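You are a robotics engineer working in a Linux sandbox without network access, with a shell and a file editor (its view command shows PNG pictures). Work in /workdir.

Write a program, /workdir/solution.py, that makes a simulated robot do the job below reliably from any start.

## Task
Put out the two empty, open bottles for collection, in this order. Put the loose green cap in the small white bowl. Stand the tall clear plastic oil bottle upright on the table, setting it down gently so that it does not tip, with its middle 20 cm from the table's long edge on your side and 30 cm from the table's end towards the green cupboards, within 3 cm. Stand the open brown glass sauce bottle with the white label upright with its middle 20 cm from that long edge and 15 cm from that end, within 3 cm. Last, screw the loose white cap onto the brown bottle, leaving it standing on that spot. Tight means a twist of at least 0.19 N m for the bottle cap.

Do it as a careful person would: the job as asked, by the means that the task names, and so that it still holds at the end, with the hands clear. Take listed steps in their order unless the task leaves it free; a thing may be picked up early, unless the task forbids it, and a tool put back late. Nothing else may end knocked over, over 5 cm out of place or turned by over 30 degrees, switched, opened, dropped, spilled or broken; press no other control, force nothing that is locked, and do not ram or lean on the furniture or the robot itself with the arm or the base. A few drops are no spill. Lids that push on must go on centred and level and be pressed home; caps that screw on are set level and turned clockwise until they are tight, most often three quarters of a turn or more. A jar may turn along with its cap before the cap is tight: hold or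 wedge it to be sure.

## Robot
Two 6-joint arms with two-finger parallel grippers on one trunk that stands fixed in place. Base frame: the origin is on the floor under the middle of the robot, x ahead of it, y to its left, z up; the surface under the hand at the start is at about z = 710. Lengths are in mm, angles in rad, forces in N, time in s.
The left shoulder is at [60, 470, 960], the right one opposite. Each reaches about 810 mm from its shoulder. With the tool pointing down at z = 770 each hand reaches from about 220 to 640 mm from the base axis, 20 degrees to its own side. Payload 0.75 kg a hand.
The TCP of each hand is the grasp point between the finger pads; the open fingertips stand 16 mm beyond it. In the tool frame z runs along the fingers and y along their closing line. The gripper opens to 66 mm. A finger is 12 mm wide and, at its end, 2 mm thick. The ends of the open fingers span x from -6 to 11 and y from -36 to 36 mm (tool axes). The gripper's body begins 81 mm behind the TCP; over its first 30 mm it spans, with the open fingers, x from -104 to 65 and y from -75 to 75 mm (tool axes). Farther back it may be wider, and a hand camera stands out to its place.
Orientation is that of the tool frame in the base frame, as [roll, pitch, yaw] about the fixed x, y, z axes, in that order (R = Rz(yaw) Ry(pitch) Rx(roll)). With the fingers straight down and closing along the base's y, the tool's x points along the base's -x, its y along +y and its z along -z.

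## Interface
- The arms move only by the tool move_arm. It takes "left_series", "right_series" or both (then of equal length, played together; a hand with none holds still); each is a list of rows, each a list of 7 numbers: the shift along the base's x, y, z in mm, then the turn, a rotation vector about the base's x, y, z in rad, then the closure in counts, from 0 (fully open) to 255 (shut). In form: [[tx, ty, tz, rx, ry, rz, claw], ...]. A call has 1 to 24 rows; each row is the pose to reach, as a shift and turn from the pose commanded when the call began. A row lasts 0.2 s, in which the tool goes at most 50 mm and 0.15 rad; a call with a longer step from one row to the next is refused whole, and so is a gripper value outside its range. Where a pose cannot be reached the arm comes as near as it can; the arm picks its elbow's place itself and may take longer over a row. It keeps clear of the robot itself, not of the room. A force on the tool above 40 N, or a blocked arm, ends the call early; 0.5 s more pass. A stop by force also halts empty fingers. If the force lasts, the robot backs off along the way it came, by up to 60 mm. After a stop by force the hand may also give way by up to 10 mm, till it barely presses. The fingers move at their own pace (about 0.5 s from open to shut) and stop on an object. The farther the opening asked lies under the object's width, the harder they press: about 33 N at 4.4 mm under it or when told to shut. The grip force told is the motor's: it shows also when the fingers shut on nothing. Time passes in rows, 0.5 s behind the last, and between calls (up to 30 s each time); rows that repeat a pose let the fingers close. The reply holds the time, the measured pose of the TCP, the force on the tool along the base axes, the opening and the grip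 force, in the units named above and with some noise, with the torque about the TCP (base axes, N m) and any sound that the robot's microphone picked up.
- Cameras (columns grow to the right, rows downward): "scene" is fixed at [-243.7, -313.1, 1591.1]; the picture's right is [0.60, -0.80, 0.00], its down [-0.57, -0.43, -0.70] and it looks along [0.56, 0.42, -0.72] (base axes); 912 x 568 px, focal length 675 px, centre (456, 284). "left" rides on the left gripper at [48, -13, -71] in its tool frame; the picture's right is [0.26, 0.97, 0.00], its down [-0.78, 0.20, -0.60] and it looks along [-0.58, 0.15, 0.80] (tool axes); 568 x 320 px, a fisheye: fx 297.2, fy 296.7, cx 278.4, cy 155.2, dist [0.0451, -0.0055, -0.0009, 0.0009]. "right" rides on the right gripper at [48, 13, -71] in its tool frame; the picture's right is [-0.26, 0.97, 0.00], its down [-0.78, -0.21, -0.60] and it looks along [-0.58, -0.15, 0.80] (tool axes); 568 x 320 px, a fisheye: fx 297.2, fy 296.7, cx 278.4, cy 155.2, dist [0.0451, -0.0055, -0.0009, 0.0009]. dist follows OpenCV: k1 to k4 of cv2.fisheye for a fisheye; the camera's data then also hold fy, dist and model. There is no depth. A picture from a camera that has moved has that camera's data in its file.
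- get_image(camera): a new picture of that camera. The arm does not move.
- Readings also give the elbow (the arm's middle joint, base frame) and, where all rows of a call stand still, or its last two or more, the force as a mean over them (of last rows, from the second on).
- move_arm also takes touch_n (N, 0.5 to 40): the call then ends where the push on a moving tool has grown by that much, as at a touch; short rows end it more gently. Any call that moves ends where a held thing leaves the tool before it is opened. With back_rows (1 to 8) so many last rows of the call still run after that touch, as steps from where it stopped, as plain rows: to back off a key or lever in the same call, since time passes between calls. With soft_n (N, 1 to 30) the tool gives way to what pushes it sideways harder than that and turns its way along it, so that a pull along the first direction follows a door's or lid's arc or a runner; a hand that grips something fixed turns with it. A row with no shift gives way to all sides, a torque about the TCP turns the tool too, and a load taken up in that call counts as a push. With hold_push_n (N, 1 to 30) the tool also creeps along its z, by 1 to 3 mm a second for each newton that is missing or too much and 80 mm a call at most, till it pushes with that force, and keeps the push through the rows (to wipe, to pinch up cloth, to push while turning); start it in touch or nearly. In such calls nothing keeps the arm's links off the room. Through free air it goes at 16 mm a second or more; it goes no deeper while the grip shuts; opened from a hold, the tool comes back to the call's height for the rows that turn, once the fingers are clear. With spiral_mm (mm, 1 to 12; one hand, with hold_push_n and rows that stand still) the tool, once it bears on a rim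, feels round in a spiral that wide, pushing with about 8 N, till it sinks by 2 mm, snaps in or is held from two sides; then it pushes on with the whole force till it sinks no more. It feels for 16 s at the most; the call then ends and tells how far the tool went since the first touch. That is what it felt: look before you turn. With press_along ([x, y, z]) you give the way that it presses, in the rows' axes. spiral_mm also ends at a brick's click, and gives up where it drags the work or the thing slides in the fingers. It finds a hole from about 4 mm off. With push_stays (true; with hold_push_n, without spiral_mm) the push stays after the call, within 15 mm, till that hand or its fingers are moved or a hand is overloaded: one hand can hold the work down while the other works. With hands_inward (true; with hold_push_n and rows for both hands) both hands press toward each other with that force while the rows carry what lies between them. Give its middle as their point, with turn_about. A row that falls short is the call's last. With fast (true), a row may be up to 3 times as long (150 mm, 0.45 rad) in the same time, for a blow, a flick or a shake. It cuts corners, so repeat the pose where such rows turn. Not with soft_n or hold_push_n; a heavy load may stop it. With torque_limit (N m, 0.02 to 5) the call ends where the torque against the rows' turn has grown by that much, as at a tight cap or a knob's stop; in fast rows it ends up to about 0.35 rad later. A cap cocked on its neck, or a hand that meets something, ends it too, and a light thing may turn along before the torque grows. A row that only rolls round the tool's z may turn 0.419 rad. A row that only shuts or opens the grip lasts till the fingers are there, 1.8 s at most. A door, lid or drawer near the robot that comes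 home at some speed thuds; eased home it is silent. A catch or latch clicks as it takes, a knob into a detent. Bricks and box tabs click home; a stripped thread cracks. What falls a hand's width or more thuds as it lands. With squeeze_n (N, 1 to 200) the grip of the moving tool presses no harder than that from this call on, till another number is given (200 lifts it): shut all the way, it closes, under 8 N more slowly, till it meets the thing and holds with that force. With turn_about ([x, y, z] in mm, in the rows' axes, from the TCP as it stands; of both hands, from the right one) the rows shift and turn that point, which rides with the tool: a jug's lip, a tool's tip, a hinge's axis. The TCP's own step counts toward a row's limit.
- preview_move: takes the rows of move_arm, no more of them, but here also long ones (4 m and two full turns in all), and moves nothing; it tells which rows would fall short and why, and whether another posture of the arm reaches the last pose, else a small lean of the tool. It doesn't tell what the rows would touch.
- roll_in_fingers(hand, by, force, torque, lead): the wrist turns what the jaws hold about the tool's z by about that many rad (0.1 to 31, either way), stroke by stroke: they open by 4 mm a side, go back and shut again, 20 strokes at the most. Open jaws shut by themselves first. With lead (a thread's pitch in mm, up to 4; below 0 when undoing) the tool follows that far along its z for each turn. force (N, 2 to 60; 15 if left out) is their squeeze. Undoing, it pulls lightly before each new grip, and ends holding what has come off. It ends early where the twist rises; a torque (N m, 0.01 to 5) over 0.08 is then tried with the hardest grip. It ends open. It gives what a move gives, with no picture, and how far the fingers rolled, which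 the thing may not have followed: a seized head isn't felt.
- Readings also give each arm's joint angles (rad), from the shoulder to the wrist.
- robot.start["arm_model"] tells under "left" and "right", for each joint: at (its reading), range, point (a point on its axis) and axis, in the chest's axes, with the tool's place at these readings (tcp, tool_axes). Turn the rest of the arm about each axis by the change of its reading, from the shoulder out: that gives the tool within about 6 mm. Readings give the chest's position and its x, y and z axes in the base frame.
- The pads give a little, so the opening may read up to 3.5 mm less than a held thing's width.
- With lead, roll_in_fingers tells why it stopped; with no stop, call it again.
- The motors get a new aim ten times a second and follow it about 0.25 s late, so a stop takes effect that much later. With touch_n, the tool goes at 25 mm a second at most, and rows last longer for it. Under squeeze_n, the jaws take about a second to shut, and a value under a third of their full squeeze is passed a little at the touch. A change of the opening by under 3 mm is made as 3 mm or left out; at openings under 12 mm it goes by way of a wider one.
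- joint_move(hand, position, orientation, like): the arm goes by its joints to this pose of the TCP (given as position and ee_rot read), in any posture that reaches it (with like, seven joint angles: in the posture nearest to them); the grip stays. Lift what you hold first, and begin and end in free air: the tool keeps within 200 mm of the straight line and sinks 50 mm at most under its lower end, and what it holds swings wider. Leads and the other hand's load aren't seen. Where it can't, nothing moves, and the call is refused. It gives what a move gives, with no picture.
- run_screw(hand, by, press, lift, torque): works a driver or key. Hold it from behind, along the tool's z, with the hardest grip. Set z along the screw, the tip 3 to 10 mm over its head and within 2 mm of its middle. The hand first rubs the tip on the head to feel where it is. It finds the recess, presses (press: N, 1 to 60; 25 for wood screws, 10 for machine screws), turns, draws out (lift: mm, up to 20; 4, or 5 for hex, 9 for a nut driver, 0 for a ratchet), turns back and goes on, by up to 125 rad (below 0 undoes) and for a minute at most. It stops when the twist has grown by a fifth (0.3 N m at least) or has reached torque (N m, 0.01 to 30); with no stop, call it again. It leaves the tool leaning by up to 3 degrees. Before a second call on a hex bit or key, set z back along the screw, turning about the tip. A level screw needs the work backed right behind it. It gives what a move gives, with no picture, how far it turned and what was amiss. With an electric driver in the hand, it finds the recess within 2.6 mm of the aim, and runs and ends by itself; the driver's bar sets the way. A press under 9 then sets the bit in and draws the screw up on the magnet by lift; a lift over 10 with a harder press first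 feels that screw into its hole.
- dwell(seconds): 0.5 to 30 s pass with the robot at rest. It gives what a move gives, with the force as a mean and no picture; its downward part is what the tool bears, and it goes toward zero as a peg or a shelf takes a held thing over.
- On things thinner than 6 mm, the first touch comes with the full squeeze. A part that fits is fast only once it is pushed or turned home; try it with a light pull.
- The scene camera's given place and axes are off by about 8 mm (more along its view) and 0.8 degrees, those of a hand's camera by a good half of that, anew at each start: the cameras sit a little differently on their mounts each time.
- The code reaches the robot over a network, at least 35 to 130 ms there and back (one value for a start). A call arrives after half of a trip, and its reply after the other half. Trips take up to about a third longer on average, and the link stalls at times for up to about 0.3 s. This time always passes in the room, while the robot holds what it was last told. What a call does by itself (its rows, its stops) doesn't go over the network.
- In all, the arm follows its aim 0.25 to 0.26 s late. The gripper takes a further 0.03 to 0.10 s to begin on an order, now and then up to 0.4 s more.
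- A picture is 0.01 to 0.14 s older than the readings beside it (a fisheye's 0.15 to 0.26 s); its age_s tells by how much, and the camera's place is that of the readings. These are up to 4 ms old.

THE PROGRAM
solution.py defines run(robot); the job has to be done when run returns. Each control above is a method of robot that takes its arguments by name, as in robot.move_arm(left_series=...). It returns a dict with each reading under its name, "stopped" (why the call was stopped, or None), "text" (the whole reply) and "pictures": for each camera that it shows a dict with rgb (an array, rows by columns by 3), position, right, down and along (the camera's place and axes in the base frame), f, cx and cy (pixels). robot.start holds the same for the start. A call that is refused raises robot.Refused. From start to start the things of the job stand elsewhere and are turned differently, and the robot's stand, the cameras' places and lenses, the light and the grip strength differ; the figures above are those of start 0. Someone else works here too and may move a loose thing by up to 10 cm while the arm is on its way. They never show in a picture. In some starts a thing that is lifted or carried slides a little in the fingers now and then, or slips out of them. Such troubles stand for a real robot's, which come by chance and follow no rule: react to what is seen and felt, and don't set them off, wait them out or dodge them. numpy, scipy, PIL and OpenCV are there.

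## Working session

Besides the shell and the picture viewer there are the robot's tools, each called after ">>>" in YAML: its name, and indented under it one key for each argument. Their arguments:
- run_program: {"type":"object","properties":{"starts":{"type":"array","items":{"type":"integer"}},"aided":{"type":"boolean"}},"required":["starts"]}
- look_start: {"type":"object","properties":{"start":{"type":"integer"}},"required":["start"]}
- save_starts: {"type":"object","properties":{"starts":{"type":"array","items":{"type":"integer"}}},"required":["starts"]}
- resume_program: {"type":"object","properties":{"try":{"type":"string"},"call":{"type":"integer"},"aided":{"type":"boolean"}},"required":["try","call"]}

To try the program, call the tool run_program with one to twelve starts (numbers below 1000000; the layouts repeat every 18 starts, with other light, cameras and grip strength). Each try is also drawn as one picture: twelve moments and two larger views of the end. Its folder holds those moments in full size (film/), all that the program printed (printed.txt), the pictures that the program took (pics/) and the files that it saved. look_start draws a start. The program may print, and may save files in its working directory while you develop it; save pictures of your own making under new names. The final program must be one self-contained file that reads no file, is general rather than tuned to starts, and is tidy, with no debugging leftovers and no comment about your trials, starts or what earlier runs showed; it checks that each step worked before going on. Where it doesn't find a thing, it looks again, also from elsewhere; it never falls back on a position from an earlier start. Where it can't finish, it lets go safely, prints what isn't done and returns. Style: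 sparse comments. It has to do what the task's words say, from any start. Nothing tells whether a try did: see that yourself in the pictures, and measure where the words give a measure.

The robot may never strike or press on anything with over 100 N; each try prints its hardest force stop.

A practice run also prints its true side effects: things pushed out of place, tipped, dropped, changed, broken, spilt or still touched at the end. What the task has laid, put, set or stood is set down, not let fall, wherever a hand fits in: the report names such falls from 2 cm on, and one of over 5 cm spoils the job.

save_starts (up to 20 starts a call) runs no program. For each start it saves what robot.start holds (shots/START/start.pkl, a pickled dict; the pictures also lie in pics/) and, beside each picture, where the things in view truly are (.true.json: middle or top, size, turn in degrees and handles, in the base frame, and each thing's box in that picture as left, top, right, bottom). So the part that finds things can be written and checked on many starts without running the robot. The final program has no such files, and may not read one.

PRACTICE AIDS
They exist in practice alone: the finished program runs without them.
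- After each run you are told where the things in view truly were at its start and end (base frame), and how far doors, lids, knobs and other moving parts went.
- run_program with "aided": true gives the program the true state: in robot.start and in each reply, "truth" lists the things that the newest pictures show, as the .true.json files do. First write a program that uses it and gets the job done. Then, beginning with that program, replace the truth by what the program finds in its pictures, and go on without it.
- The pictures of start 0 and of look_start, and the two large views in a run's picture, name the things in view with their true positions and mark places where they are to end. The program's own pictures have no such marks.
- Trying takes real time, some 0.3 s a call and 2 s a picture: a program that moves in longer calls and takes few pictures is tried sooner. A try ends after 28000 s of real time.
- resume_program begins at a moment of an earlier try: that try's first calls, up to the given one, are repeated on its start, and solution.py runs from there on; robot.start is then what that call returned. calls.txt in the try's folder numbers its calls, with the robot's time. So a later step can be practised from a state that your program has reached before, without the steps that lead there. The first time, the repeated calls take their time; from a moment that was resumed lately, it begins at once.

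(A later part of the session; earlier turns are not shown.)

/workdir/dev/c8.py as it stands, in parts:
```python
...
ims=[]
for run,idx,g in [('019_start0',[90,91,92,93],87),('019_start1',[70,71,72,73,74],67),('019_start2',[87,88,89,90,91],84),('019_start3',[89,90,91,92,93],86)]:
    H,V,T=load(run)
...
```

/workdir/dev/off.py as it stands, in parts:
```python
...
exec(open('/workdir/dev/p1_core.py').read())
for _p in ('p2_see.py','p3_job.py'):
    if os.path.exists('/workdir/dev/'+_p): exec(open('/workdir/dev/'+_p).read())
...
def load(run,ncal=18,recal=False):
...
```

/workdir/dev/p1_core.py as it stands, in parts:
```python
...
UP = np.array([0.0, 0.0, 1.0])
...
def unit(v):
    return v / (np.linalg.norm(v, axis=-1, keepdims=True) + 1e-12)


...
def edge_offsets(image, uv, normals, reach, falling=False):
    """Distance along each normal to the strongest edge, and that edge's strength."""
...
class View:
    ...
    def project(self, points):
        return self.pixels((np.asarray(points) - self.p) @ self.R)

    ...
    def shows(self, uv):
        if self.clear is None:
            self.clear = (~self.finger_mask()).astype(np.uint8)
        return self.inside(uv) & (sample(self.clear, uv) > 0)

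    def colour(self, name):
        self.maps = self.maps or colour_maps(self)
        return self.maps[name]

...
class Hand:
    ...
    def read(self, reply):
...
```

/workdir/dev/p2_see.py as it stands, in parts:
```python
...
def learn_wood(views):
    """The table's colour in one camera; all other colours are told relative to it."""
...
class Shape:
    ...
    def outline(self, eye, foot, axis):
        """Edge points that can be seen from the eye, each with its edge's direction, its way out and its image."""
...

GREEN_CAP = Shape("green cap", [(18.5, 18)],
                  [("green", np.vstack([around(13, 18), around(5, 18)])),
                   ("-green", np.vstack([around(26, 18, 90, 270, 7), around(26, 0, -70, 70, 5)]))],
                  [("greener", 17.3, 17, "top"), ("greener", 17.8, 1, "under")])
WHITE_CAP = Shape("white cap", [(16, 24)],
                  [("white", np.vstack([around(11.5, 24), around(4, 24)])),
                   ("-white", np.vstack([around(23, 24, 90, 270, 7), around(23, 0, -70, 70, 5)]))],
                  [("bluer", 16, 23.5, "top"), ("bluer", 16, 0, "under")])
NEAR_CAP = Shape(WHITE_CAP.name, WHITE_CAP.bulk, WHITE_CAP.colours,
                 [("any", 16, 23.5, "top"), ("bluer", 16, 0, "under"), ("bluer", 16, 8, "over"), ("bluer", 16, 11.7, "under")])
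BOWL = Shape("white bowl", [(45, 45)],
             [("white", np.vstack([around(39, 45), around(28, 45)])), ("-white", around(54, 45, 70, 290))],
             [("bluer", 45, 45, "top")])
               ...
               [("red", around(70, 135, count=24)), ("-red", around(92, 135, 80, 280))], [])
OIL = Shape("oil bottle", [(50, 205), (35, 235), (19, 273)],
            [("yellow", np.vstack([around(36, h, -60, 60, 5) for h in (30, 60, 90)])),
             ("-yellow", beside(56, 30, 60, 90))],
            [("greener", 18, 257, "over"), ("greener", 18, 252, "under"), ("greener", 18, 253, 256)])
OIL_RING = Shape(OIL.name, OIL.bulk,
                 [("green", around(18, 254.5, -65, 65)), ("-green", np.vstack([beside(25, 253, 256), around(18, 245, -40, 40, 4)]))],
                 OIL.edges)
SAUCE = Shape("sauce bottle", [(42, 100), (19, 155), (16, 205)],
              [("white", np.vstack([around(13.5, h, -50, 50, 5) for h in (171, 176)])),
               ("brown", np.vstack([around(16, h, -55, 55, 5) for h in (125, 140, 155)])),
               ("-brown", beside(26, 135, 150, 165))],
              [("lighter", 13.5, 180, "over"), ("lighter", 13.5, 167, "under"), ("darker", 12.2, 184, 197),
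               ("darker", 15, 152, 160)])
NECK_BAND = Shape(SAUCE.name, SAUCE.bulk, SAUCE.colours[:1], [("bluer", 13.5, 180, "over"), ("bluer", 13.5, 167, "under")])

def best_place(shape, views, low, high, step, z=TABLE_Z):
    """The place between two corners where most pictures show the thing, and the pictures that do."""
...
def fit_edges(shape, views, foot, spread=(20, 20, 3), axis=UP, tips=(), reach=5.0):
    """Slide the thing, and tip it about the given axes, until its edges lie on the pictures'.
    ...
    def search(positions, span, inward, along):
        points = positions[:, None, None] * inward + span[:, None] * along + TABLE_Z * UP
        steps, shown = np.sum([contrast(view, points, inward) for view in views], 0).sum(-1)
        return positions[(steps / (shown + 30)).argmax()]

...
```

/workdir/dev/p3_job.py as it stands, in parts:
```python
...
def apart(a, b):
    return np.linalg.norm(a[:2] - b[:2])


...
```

View /tmp/a.png

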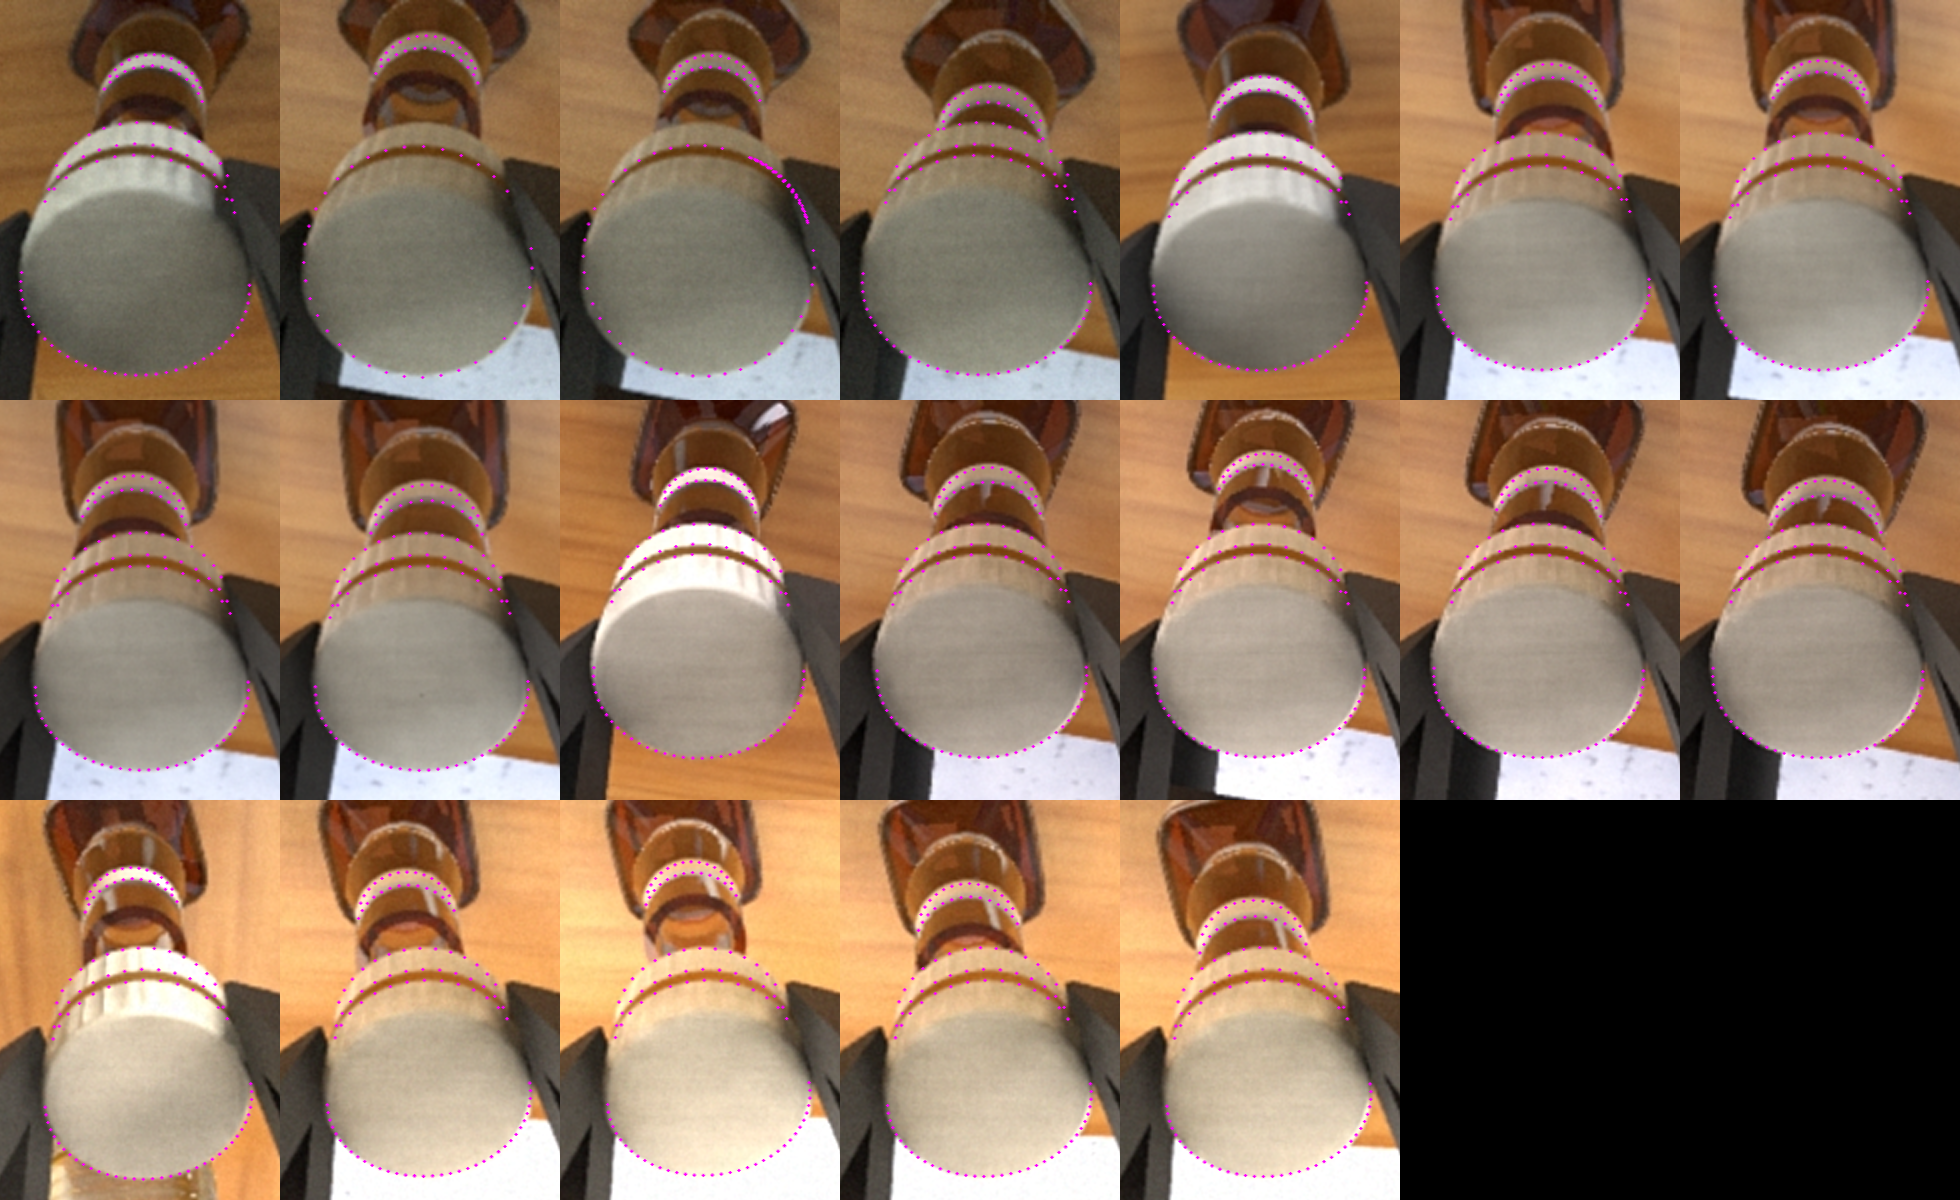

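```bash
cd /workdir/dev; cat > c9.py <<'E'
from off import *
from scipy.optimize import least_squares
VV=[]
for run,idx in [('019_start0',[87,88,89,90,91,92,93]),('019_start1',[67,68,69,70,71,72,73,74]),('019_start2',[84,85,86,87,88,89,90,91]),('019_start3',[86,87,88,89,90,91,92,93])]:
    H,V,T=load(run)
    for h in H.values(): learn_wood([v for v in V[:18] if v.hand is h])
    for i in idx:
        v=V[i]; f,ax,ag=fit_edges(NEAR_CAP,[v],v.tool_p+v.tool_R@[-1,0,25.5],(6,6,6))
        M=[]
        for (points,along,outward,image),e in zip(NEAR_CAP.outline(v.p,f,UP),NEAR_CAP.edges):
            uv=v.project(points); n=unit(v.project(points+.1*along)-uv)[:,::-1]*[1,-1]; n*=np.sign(((v.project(points+.1*outward)-uv)*n).sum(1))[:,None]
            o,s=edge_offsets(v.colour(image),uv,n,4,falling=image!='any'); k=v.shows(uv)&v.shows(uv+3*n)&(s>.06)
            M.append((unit((points-f)*[1,1,0])[k],(uv+n*o[:,None])[k],n[k]))
        VV.append((v,f,M))
def res(x):
    g=[(x[0],x[1]),(16,0),(x[2],x[3]),(x[2],x[4])]; out=[]
    for j,(v,f,M) in enumerate(VV):
        for (r,h),(d,uv,n) in zip(g,M): out.append(((v.project(f+x[5+3*j:8+3*j]+r*d+h*UP)-uv)*n).sum(1))
    return np.concatenate(out)
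x0=np.r_[16,23.5,16,8,11.7,np.zeros(3*len(VV))]
r=least_squares(res,x0,loss='cauchy',f_scale=.5); print(r.x[:5].round(2).tolist(),np.median(abs(res(x0))),np.median(abs(r.fun)),r.x[5:].reshape(-1,3).mean(0))
r=least_squares(lambda x:np.r_[res(x),100*(x[2]-16),100*(x[0]-15.9)],x0,loss='soft_l1',f_scale=.5); print(r.x[:5].round(2).tolist(),np.median(abs(r.fun)),r.x[5:].reshape(-1,3).mean(0))
E
python c9.py; grep -h '"bottle cap"' -A14 ../shots/0/pics/*scene*.true.json | tr -d ' \n' | cut -c1-400
```

```text
[15.84, 21.88, 16.02, 9.98, 13.72] 0.6575553046651462 0.18996907268262253 [ 0.2 -0.1  3.8]
[15.9, 21.83, 16.0, 9.89, 13.65] 0.2000695333764127 [ 0.2 -0.1  3.8]
{"time_s":0.0,"things":[{"name":"lid","centre":[330.0,120.0,719.0],"size":[37.0,37.0,18.0],"yaw":-90.0,"tilt":0,"foot_top_z":[710.0,728.0],"box":[442,329,463,352]},{"name":"smallbowl","centre":[426.0,255.0,732.0],"size":[90.0,90.0,45.0],"yaw":-165.0,"tilt":0,"foot_top_z":[710.0,755.0],"box":[399,242,449,284]},{"name":"sunfloweroilbottle","centre":[580.0,40.0,846.0],"size":[80.0,80.0,273.0],"yaw":-
```

```bash
cd /workdir/dev; cat > c9.py <<'E'
from off import *
from scipy.optimize import least_squares
import re
def geom(shape,name,runs,x0,g,label):
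    VV=[];TT=[]
    for j,run in enumerate(runs):
        H,V,T=RUNS[run]; rows=[]
        for l in open(f'/workdir/runs/{run}/notes.txt'):
            m=re.search(r'spot v(\d+) '+label+r' \[(.*?)\] err \[(.*?)\]',l)
            if m: rows.append((int(m[1]),np.array(m[2].split(),float),np.array(m[3].split(),float)))
            if 'TOOK '+label in l: break
        f0=rows[-1][1]; TT.append((f0,f0-rows[-1][2]))
        for i,f,_ in rows:
            v=V[i]; f,ax,ag=fit_edges(shape,[v],f,(6,6,6)); M=[]
            for (points,along,outward,image),e in zip(shape.outline(v.p,f,UP),shape.edges):
                uv=v.project(points); n=unit(v.project(points+.1*along)-uv)[:,::-1]*[1,-1]; n*=np.sign(((v.project(points+.1*outward)-uv)*n).sum(1))[:,None]
                o,s=edge_offsets(v.colour(image),uv,n,3,falling=image!='any'); k=v.shows(uv)&v.shows(uv+3*n)&(s>.06)
                M.append((unit((points-f)*[1,1,0])[k],(points[:,2]-f[2]-e[2])[k],(uv+n*o[:,None])[k],n[k]))
            VV.append((j,v,f0,M))
    m=len(x0); nr=len(runs)
    def res(x):
        out=[]; J=x[m+3*nr:].reshape(-1,3)
        for (j,v,f,M),jit in zip(VV,J):
            for (r,h),(d,dz,uv,n) in zip(g(x),M): out.append(((v.project(f+x[m+3*j:m+3+3*j]+jit+r*d+(h+dz)[:,None]*UP)-uv)*n).sum(1))
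        return np.concatenate(out+[(J*[.7,.7,1.5]).ravel()])
    x=np.r_[x0,np.zeros(3*nr+3*len(VV))]; r=least_squares(res,x,loss='soft_l1',f_scale=.5)
    print(label,r.x[:m].round(2).tolist(),'%.2f'%np.median(abs(r.fun)),[ (a+d-b).round(1).tolist() for (a,b),d in zip(TT,r.x[m:m+3*nr].reshape(-1,3))])
runs=sys.argv[1:]; RUNS={}
for run in runs:
    H,V,T=RUNS[run]=load(run)
    for h in H.values(): learn_wood([v for v in V[:18] if v.hand is h])
geom(NEAR_CAP,'',runs,[16,23,16,9,13,16],lambda x:[(x[0],x[1]),(x[5],0),(x[2],x[3]),(x[2],x[4])],'white cap')
geom(GREEN_CAP,'',runs,[17.3,17,17.8],lambda x:[(x[0],x[1]),(x[2],1)],'green cap')
geom(OIL_RING,'',runs,[18,5,18],lambda x:[(x[0],254.5+x[1]/2),(x[0],254.5-x[1]/2),(x[2],253)],'oil bottle')
geom(SAUCE,'',runs,[13.5,13,12.2,15],lambda x:[(x[0],173.5+x[1]/2),(x[0],173.5-x[1]/2),(x[2],184),(x[3],152)],'sauce bottle')
E
python c9.py 019_start0 019_start1 019_start2 019_start3
```

```text
white cap [16.18, 22.1, 16.45, 9.42, 13.76, 16.52] 0.16 [[0.9, -4.3, -2.1], [2.2, -2.2, 0.6], [0.9, -0.2, 1.4], [5.2, -3.2, -3.1]]
green cap [17.38, 17.85, 17.85] 0.18 [[-0.9, -1.0, -3.7], [4.1, -1.1, -3.6], [0.0, -1.6, -0.7], [0.8, 1.2, 0.4]]
oil bottle [17.36, 4.44, 17.98] 0.25 [[0.8, -1.5, -4.3], [0.4, -3.1, 1.5], [-2.1, -1.8, 0.6], [10.5, -0.5, -8.0]]
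sauce bottle [13.26, 12.43, 12.13, 14.59] 0.29 [[1.2, -5.0, -5.5], [1.4, -5.7, -1.0], [-0.4, -1.7, 0.5], [4.8, -3.3, -5.2]]
```

```bash
cd /workdir/dev; python - <<'E'
s=open('p2_see.py').read()
s=s.replace('[("any", 16, 23.5, "top"), ("bluer", 16, 0, "under"), ("bluer", 16, 8, "over"), ("bluer", 16, 11.7, "under")]','[("any", 16.2, 22.1, "top"), ("bluer", 16.5, 0, "under"), ("bluer", 16.45, 9.4, "over"),\n                  ("bluer", 16.45, 13.8, "under")]')
s=s.replace('[("bluer", 16, 23.5, "top"), ("bluer", 16, 0, "under")]','[("bluer", 16.2, 22.1, "top"), ("bluer", 16.5, 0, "under")]')
s=s.replace('[("greener", 17.3, 17, "top"), ("greener", 17.8, 1, "under")]','[("greener", 17.4, 17, "top"), ("greener", 17.85, 0.2, "under")]')
s=s.replace('[("greener", 18, 257, "over"), ("greener", 18, 252, "under"), ("greener", 18, 253, 256)]','[("greener", 17.4, 256.7, "over"), ("greener", 17.4, 252.3, "under"), ("greener", 17.9, 253, 256)]')
s=s.replace('''[("lighter", 13.5, 180, "over"), ("lighter", 13.5, 167, "under"), ("darker", 12.2, 184, 197),
               ("darker", 15, 152, 160)]''','''[("lighter", 13.3, 179.7, "over"), ("lighter", 13.3, 167.3, "under"), ("darker", 12.1, 184, 197),
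               ("darker", 14.6, 152, 160)]''')
s=s.replace('[("bluer", 13.5, 180, "over"), ("bluer", 13.5, 167, "under")]','[("bluer", 13.3, 179.7, "over"), ("bluer", 13.3, 167.3, "under")]')
open('p2_see.py','w').write(s)
E
python c8.py | cut -c1-200 | grep -v '^0' | head -24
cat > c10.py <<'E'
from off import *
import re
NM={'lid':GREEN_CAP,'bottle cap':WHITE_CAP,'small bowl':BOWL,'sunflower oil bottle':OIL,'fish sauce bottle':SAUCE}
for run in sys.argv[1:]:
    H,V,T=load(run)
    for h in H.values(): learn_wood([v for v in V[:18] if v.hand is h])
    G=[];cur=[]
    for i,v in enumerate(V):
        for n,t in v.truth.items(): T[n]=np.array(t.get('centre',t.get('top')))
        if i>=18 and v.tool_p[2]>1025 and v.opening>55: cur.append(v)
        elif cur: G.append((cur[:6] if len(cur)<12 else cur[:3],dict(T))); cur=[]
    for vs,T in G:
        print(run[-1],len(vs),end=': ')
        for n,sh in NM.items():
            p=T[n][:2]; a,va,sa=best_place(sh,vs,p-9,p+9,3); b,vb,sb=best_place(sh,vs,p-132,p+132,6)
            ag=fit_edges(sh,sb,np.r_[b,710])[2] if sb else 0
            print('%s %.1f/%d'%(n[:4],va,len(sa)),('FAR %s %.1f/%d a%.2f'%((b-p).round(),vb,len(sb),ag) if apart(b,p)>15 and sb else 'a%.2f'%ag),end=' | ')
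        print()
E
python c10.py 019_start0 019_start1 019_start2 019_start3; grep -h misfit ../runs/019_*/notes.txt
```

```text
 grasp [-1.4  0.3 24.1] z0 708.2 0.9818181818181818 tilt [-0.5 -0.2]
   90 held [-1.6  0.3 24.5] 0.98 tip [-1.5  0.3 24.4] [ 0.4 -0.4] 0.98 | band [ 399.7 -100.3  708.2] 0.96 rel err [1.6 0.5] | two [ 399.5 -100.3  708.9] 0.96 [1.8 0.5] dz -1.1
   91 held [-1.1 -0.  24.6] 0.95 tip [-1.7 -0.  24.9] [0.5 0.2] 0.96 | band [ 402.9 -100.   708.2] 0.50 rel err [0.8 0.5] | two [ 401.2 -100.4  702.5] 0.64 [2.5 0.8] dz -1.7
   92 held [-1.4  0.1 24.7] 0.98 tip [-9.4  0.5 24.5] [27.  -0.1] 0.58 | band [402.9 -99.8 708.2] 0.57 rel err [1.2 0.2] | two [ 401.1 -100.3  702.7] 0.64 [3.  0.7] dz -1.6
   93 held [-1.5  0.2 24.6] 0.91 tip [-1.6  0.2 24.7] [ 0.3 -0.1] 0.93 | band [403.2 -99.9 708.2] 0.50 rel err [0.9 0.3] | two [ 401.1 -100.4  702.7] 0.68 [3.  0.8] dz -1.9
 grasp [-0.4  0.2 23.6] z0 710.8 0.9821428571428571 tilt [0.6 0.3]
   70 held [-0.6  0.2 23.8] 0.98 tip [-0.3  0.2 23.7] [-0.8 -0.2] 0.98 | band [ 402.6 -105.4  710.8] 1.00 rel err [ 1.4 -0. ] | two [ 402.4 -105.3  711.7] 1.00 [ 1.6 -0.1] dz 0.3
   71 held [-0.4  0.1 23.9] 0.96 tip [-0.3  0.1 23.9] [-1.1  0.8] 0.96 | band [ 402.9 -107.4  710.8] 0.57 rel err [ 1.8 -0.3] | two [ 402.8 -106.2  710.2] 0.68 [ 1.9 -1.5] dz 0.2
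   72 held [-0.7  0.1 24. ] 0.93 tip [-0.5  0.2 23.9] [-0.7  0.2] 0.96 | band [ 402.8 -107.5  710.8] 0.54 rel err [ 1.6 -0.4] | two [ 402.7 -106.2  710.3] 0.66 [ 1.7 -1.7] dz -0.4
   73 held [-0.7  0.2 23.9] 0.96 tip [-0.3  0.2 23.8] [-1.   0.1] 0.96 | band [ 402.9 -107.6  710.8] 0.50 rel err [0.9 0.1] | two [ 402.9 -106.3  709.9] 0.64 [ 0.9 -1.2] dz 0.3
   74 held [-0.7  0.2 23.9] 0.95 tip [-0.4  0.2 23.8] [-0.7  0.2] 0.96 | band [ 402.8 -107.5  710.8] 0.46 rel err [ 0.8 -0.5] | two [ 402.8 -106.2  710.1] 0.64 [ 0.8 -1.9] dz -0.4
 grasp [ 1.2 -0.5 23.5] z0 711.9 0.9830508474576272 tilt [0.3 0.3]
   87 held [ 1.  -0.4 23.5] 0.98 tip [ 1.1 -0.4 23.5] [-0.1 -0.3] 0.98 | band [399.4 -51.6 711.9] 1.00 rel err [ 1.1 -0. ] | two [399.2 -51.7 712.6] 1.00 [ 1.3 -0. ] dz 0.2
   88 held [ 1.3 -0.6 23.8] 0.95 tip [ 1.1 -0.6 23.9] [-0.4  0.8] 0.97 | band [399.3 -52.3 711.9] 0.50 rel err [0.5 0.1] | two [399.3 -51.8 712.3] 0.75 [ 0.5 -0.5] dz -0.8
   89 held [ 0.9 -0.5 24. ] 0.97 tip [ 1.1 -0.5 24. ] [-0.4  0. ] 0.95 | band [399.1 -52.3 711.9] 0.64 rel err [ 0.3 -0.1] | two [399.2 -51.8 712.7] 0.80 [ 0.2 -0.6] dz -0.8
   90 held [ 1.  -0.4 23.7] 1.00 tip [ 1.1 -0.4 23.7] [-0.3 -0.3] 1.00 | band [399.6 -52.1 711.9] 0.46 rel err [ 0.7 -0.1] | two [399.3 -51.7 712.2] 0.79 [ 0.9 -0.5] dz -0.8
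   91 held [ 1.  -0.3 23.6] 1.00 tip [ 1.1 -0.3 23.6] [-0.1 -0.4] 1.00 | band [399.3 -52.2 711.9] 0.46 rel err [ 0.6 -0.2] | two [399.4 -51.7 712.2] 0.77 [ 0.6 -0.7] dz -0.1
 grasp [-1.5  0.2 23.8] z0 706.9 0.9655172413793104 tilt [0.3 0.3]
   89 held [-1.6  0.1 23.6] 0.97 tip [-1.5  0.2 23.6] [0.  0.4] 0.97 | band [ 454.8 -155.1  706.9] 0.89 rel err [0.5 0.7] | two [ 454.8 -155.2  707.4] 0.89 [0.5 0.8] dz -0.1
   90 held [-1.7 -0.1 24.8] 0.98 tip [-2.  -0.1 24.9] [-0.1  0.3] 0.98 | band [ 456.1 -154.7  706.9] 0.50 rel err [0.7 0.7] | two [ 455.2 -154.7  705.1] 0.66 [1.6 0.7] dz -1.6
   91 held [-2.2 -0.1 25.3] 0.98 tip [-2.1 -0.1 25.3] [-0.2  0.3] 0.98 | band [ 456.1 -154.9  706.9] 0.57 rel err [0.3 0.9] | two [ 455.1 -154.8  705.6] 0.64 [1.2 0.8] dz -2.3
   92 held [-2.1 -0.  24.8] 0.97 tip [-1.9  0.  24.8] [-0.2  0.2] 0.98 | band [ 456.1 -154.8  706.9] 0.54 rel err [0.3 0.4] | two [ 455.2 -154.7  705.2] 0.64 [1.2 0.3] dz -1.9
   93 held [-2.1 -0.  24.8] 0.97 tip [-2.  -0.  24.8] [-0.1  0.2] 0.98 | band [ 456.1 -154.9  706.9] 0.54 rel err [-0.6  0.8] | two [ 455.1 -154.7  705.5] 0.70 [0.4 0.7] dz -1.2
0 5: lid 2.9/4 a1.00 | bott 2.9/4 a0.94 | smal 3.6/5 a1.00 | sunf 1.0/3 a0.93 | fish 0.0/0 a0.00 | 
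0 6: lid 0.8/1 a0.57 | bott 3.2/4 a0.91 | smal 0.0/0 FAR [-24. -18.] 0.4/1 a1.00 | sunf 1.1/3 FAR [18. 12.] 1.1/3 a0.05 | fish 3.3/5 a0.93 | 
0 3: lid 0.0/0 a0.00 | bott 0.8/1 a0.98 | smal 0.0/0 FAR [  42. -108.] 0.9/2 a0.52 | sunf 0.5/1 a0.00 | fish 2.1/3 a0.98 | 
0 5: lid 1.0/2 a0.55 | bott 3.9/5 a0.93 | smal 1.1/2 a1.00 | sunf 0.8/3 a1.00 | fish 2.2/4 a0.89 | 
1 5: lid 3.9/5 a1.00 | bott 4.0/5 a0.91 | smal 4.0/5 a1.00 | sunf 0.7/4 a0.95 | fish 1.3/2 a0.93 | 
1 1: lid 0.0/0 FAR [18.  0.] 0.2/1 a0.39 | bott 0.8/1 a0.82 | smal 0.8/1 a1.00 | sunf 0.5/1 FAR [18. 12.] 0.6/1 a0.24 | fish 0.7/1 a1.00 | 
1 3: lid 0.8/1 a0.72 | bott 1.6/2 a0.94 | smal 0.8/1 FAR [ 12. -12.] 1.1/2 a1.00 | sunf 0.4/2 FAR [12. 12.] 0.8/2 a0.00 | fish 2.2/3 a1.00 | 
1 4: lid 2.2/3 a0.96 | bott 3.2/4 a0.87 | smal 2.3/3 a1.00 | sunf 0.7/3 a0.93 | fish 1.8/3 a0.89 | 
2 5: lid 3.8/5 a1.00 | bott 4.0/5 a0.93 | smal 3.2/4 a1.00 | sunf 1.0/3 FAR [ 24. -18.] 1.0/2 a0.32 | fish 1.5/2 a1.00 | 
2 6: lid 1.1/2 a0.74 | bott 4.0/5 a0.84 | smal 0.0/0 FAR [-18. -12.] 0.7/2 a1.00 | sunf 1.0/3 a1.00 | fish 2.7/4 a0.99 | 
2 3: lid 1.5/2 a0.74 | bott 2.4/3 a0.88 | smal 0.8/1 a1.00 | sunf 0.8/2 FAR [12. 12.] 0.9/1 a0.00 | fish 1.3/2 a1.00 | 
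2 4: lid 1.3/2 a0.73 | bott 3.2/4 a0.93 | smal 1.2/2 a0.93 | sunf 0.8/2 FAR [12. 12.] 0.9/2 a0.64 | fish 2.4/4 a0.95 | 
3 5: lid 2.1/3 a1.00 | bott 3.0/4 a0.96 | smal 3.8/5 a0.88 | sunf 1.3/4 FAR [18.  0.] 1.3/4 a0.95 | fish 0.0/0 FAR [-30.  42.] 0.2/1 a0.61 | 
3 1: lid 0.8/1 a0.96 | bott 0.8/1 a0.98 | smal 0.7/1 FAR [  0. -18.] 0.7/1 a1.00 | sunf 0.5/1 FAR [24.  0.] 0.7/1 a0.29 | fish 0.8/1 a1.00 | 
3 6: lid 2.2/3 a0.87 | bott 4.0/5 a0.97 | smal 0.7/1 FAR [  0. -18.] 0.7/1 a1.00 | sunf 1.5/4 a0.87 | fish 3.6/6 a0.94 | 
3 3: lid 0.6/1 a0.72 | bott 2.4/3 a0.95 | smal 0.0/0 FAR [ -6. -42.] 0.2/1 a0.83 | sunf 0.5/1 FAR [18.  6.] 0.6/1 a0.00 | fish 1.8/3 a0.90 | 
3 5: lid 1.4/2 a0.85 | bott 4.0/5 a0.99 | smal 0.7/1 FAR [  0. -18.] 0.7/1 a1.00 | sunf 1.0/3 FAR [18.  6.] 1.2/2 a0.40 | fish 3.0/5 a0.91 | 
  68.2 misfit 0.76
  67.6 misfit 0.52
  71.2 misfit 0.55
  71.5 misfit 0.75
```

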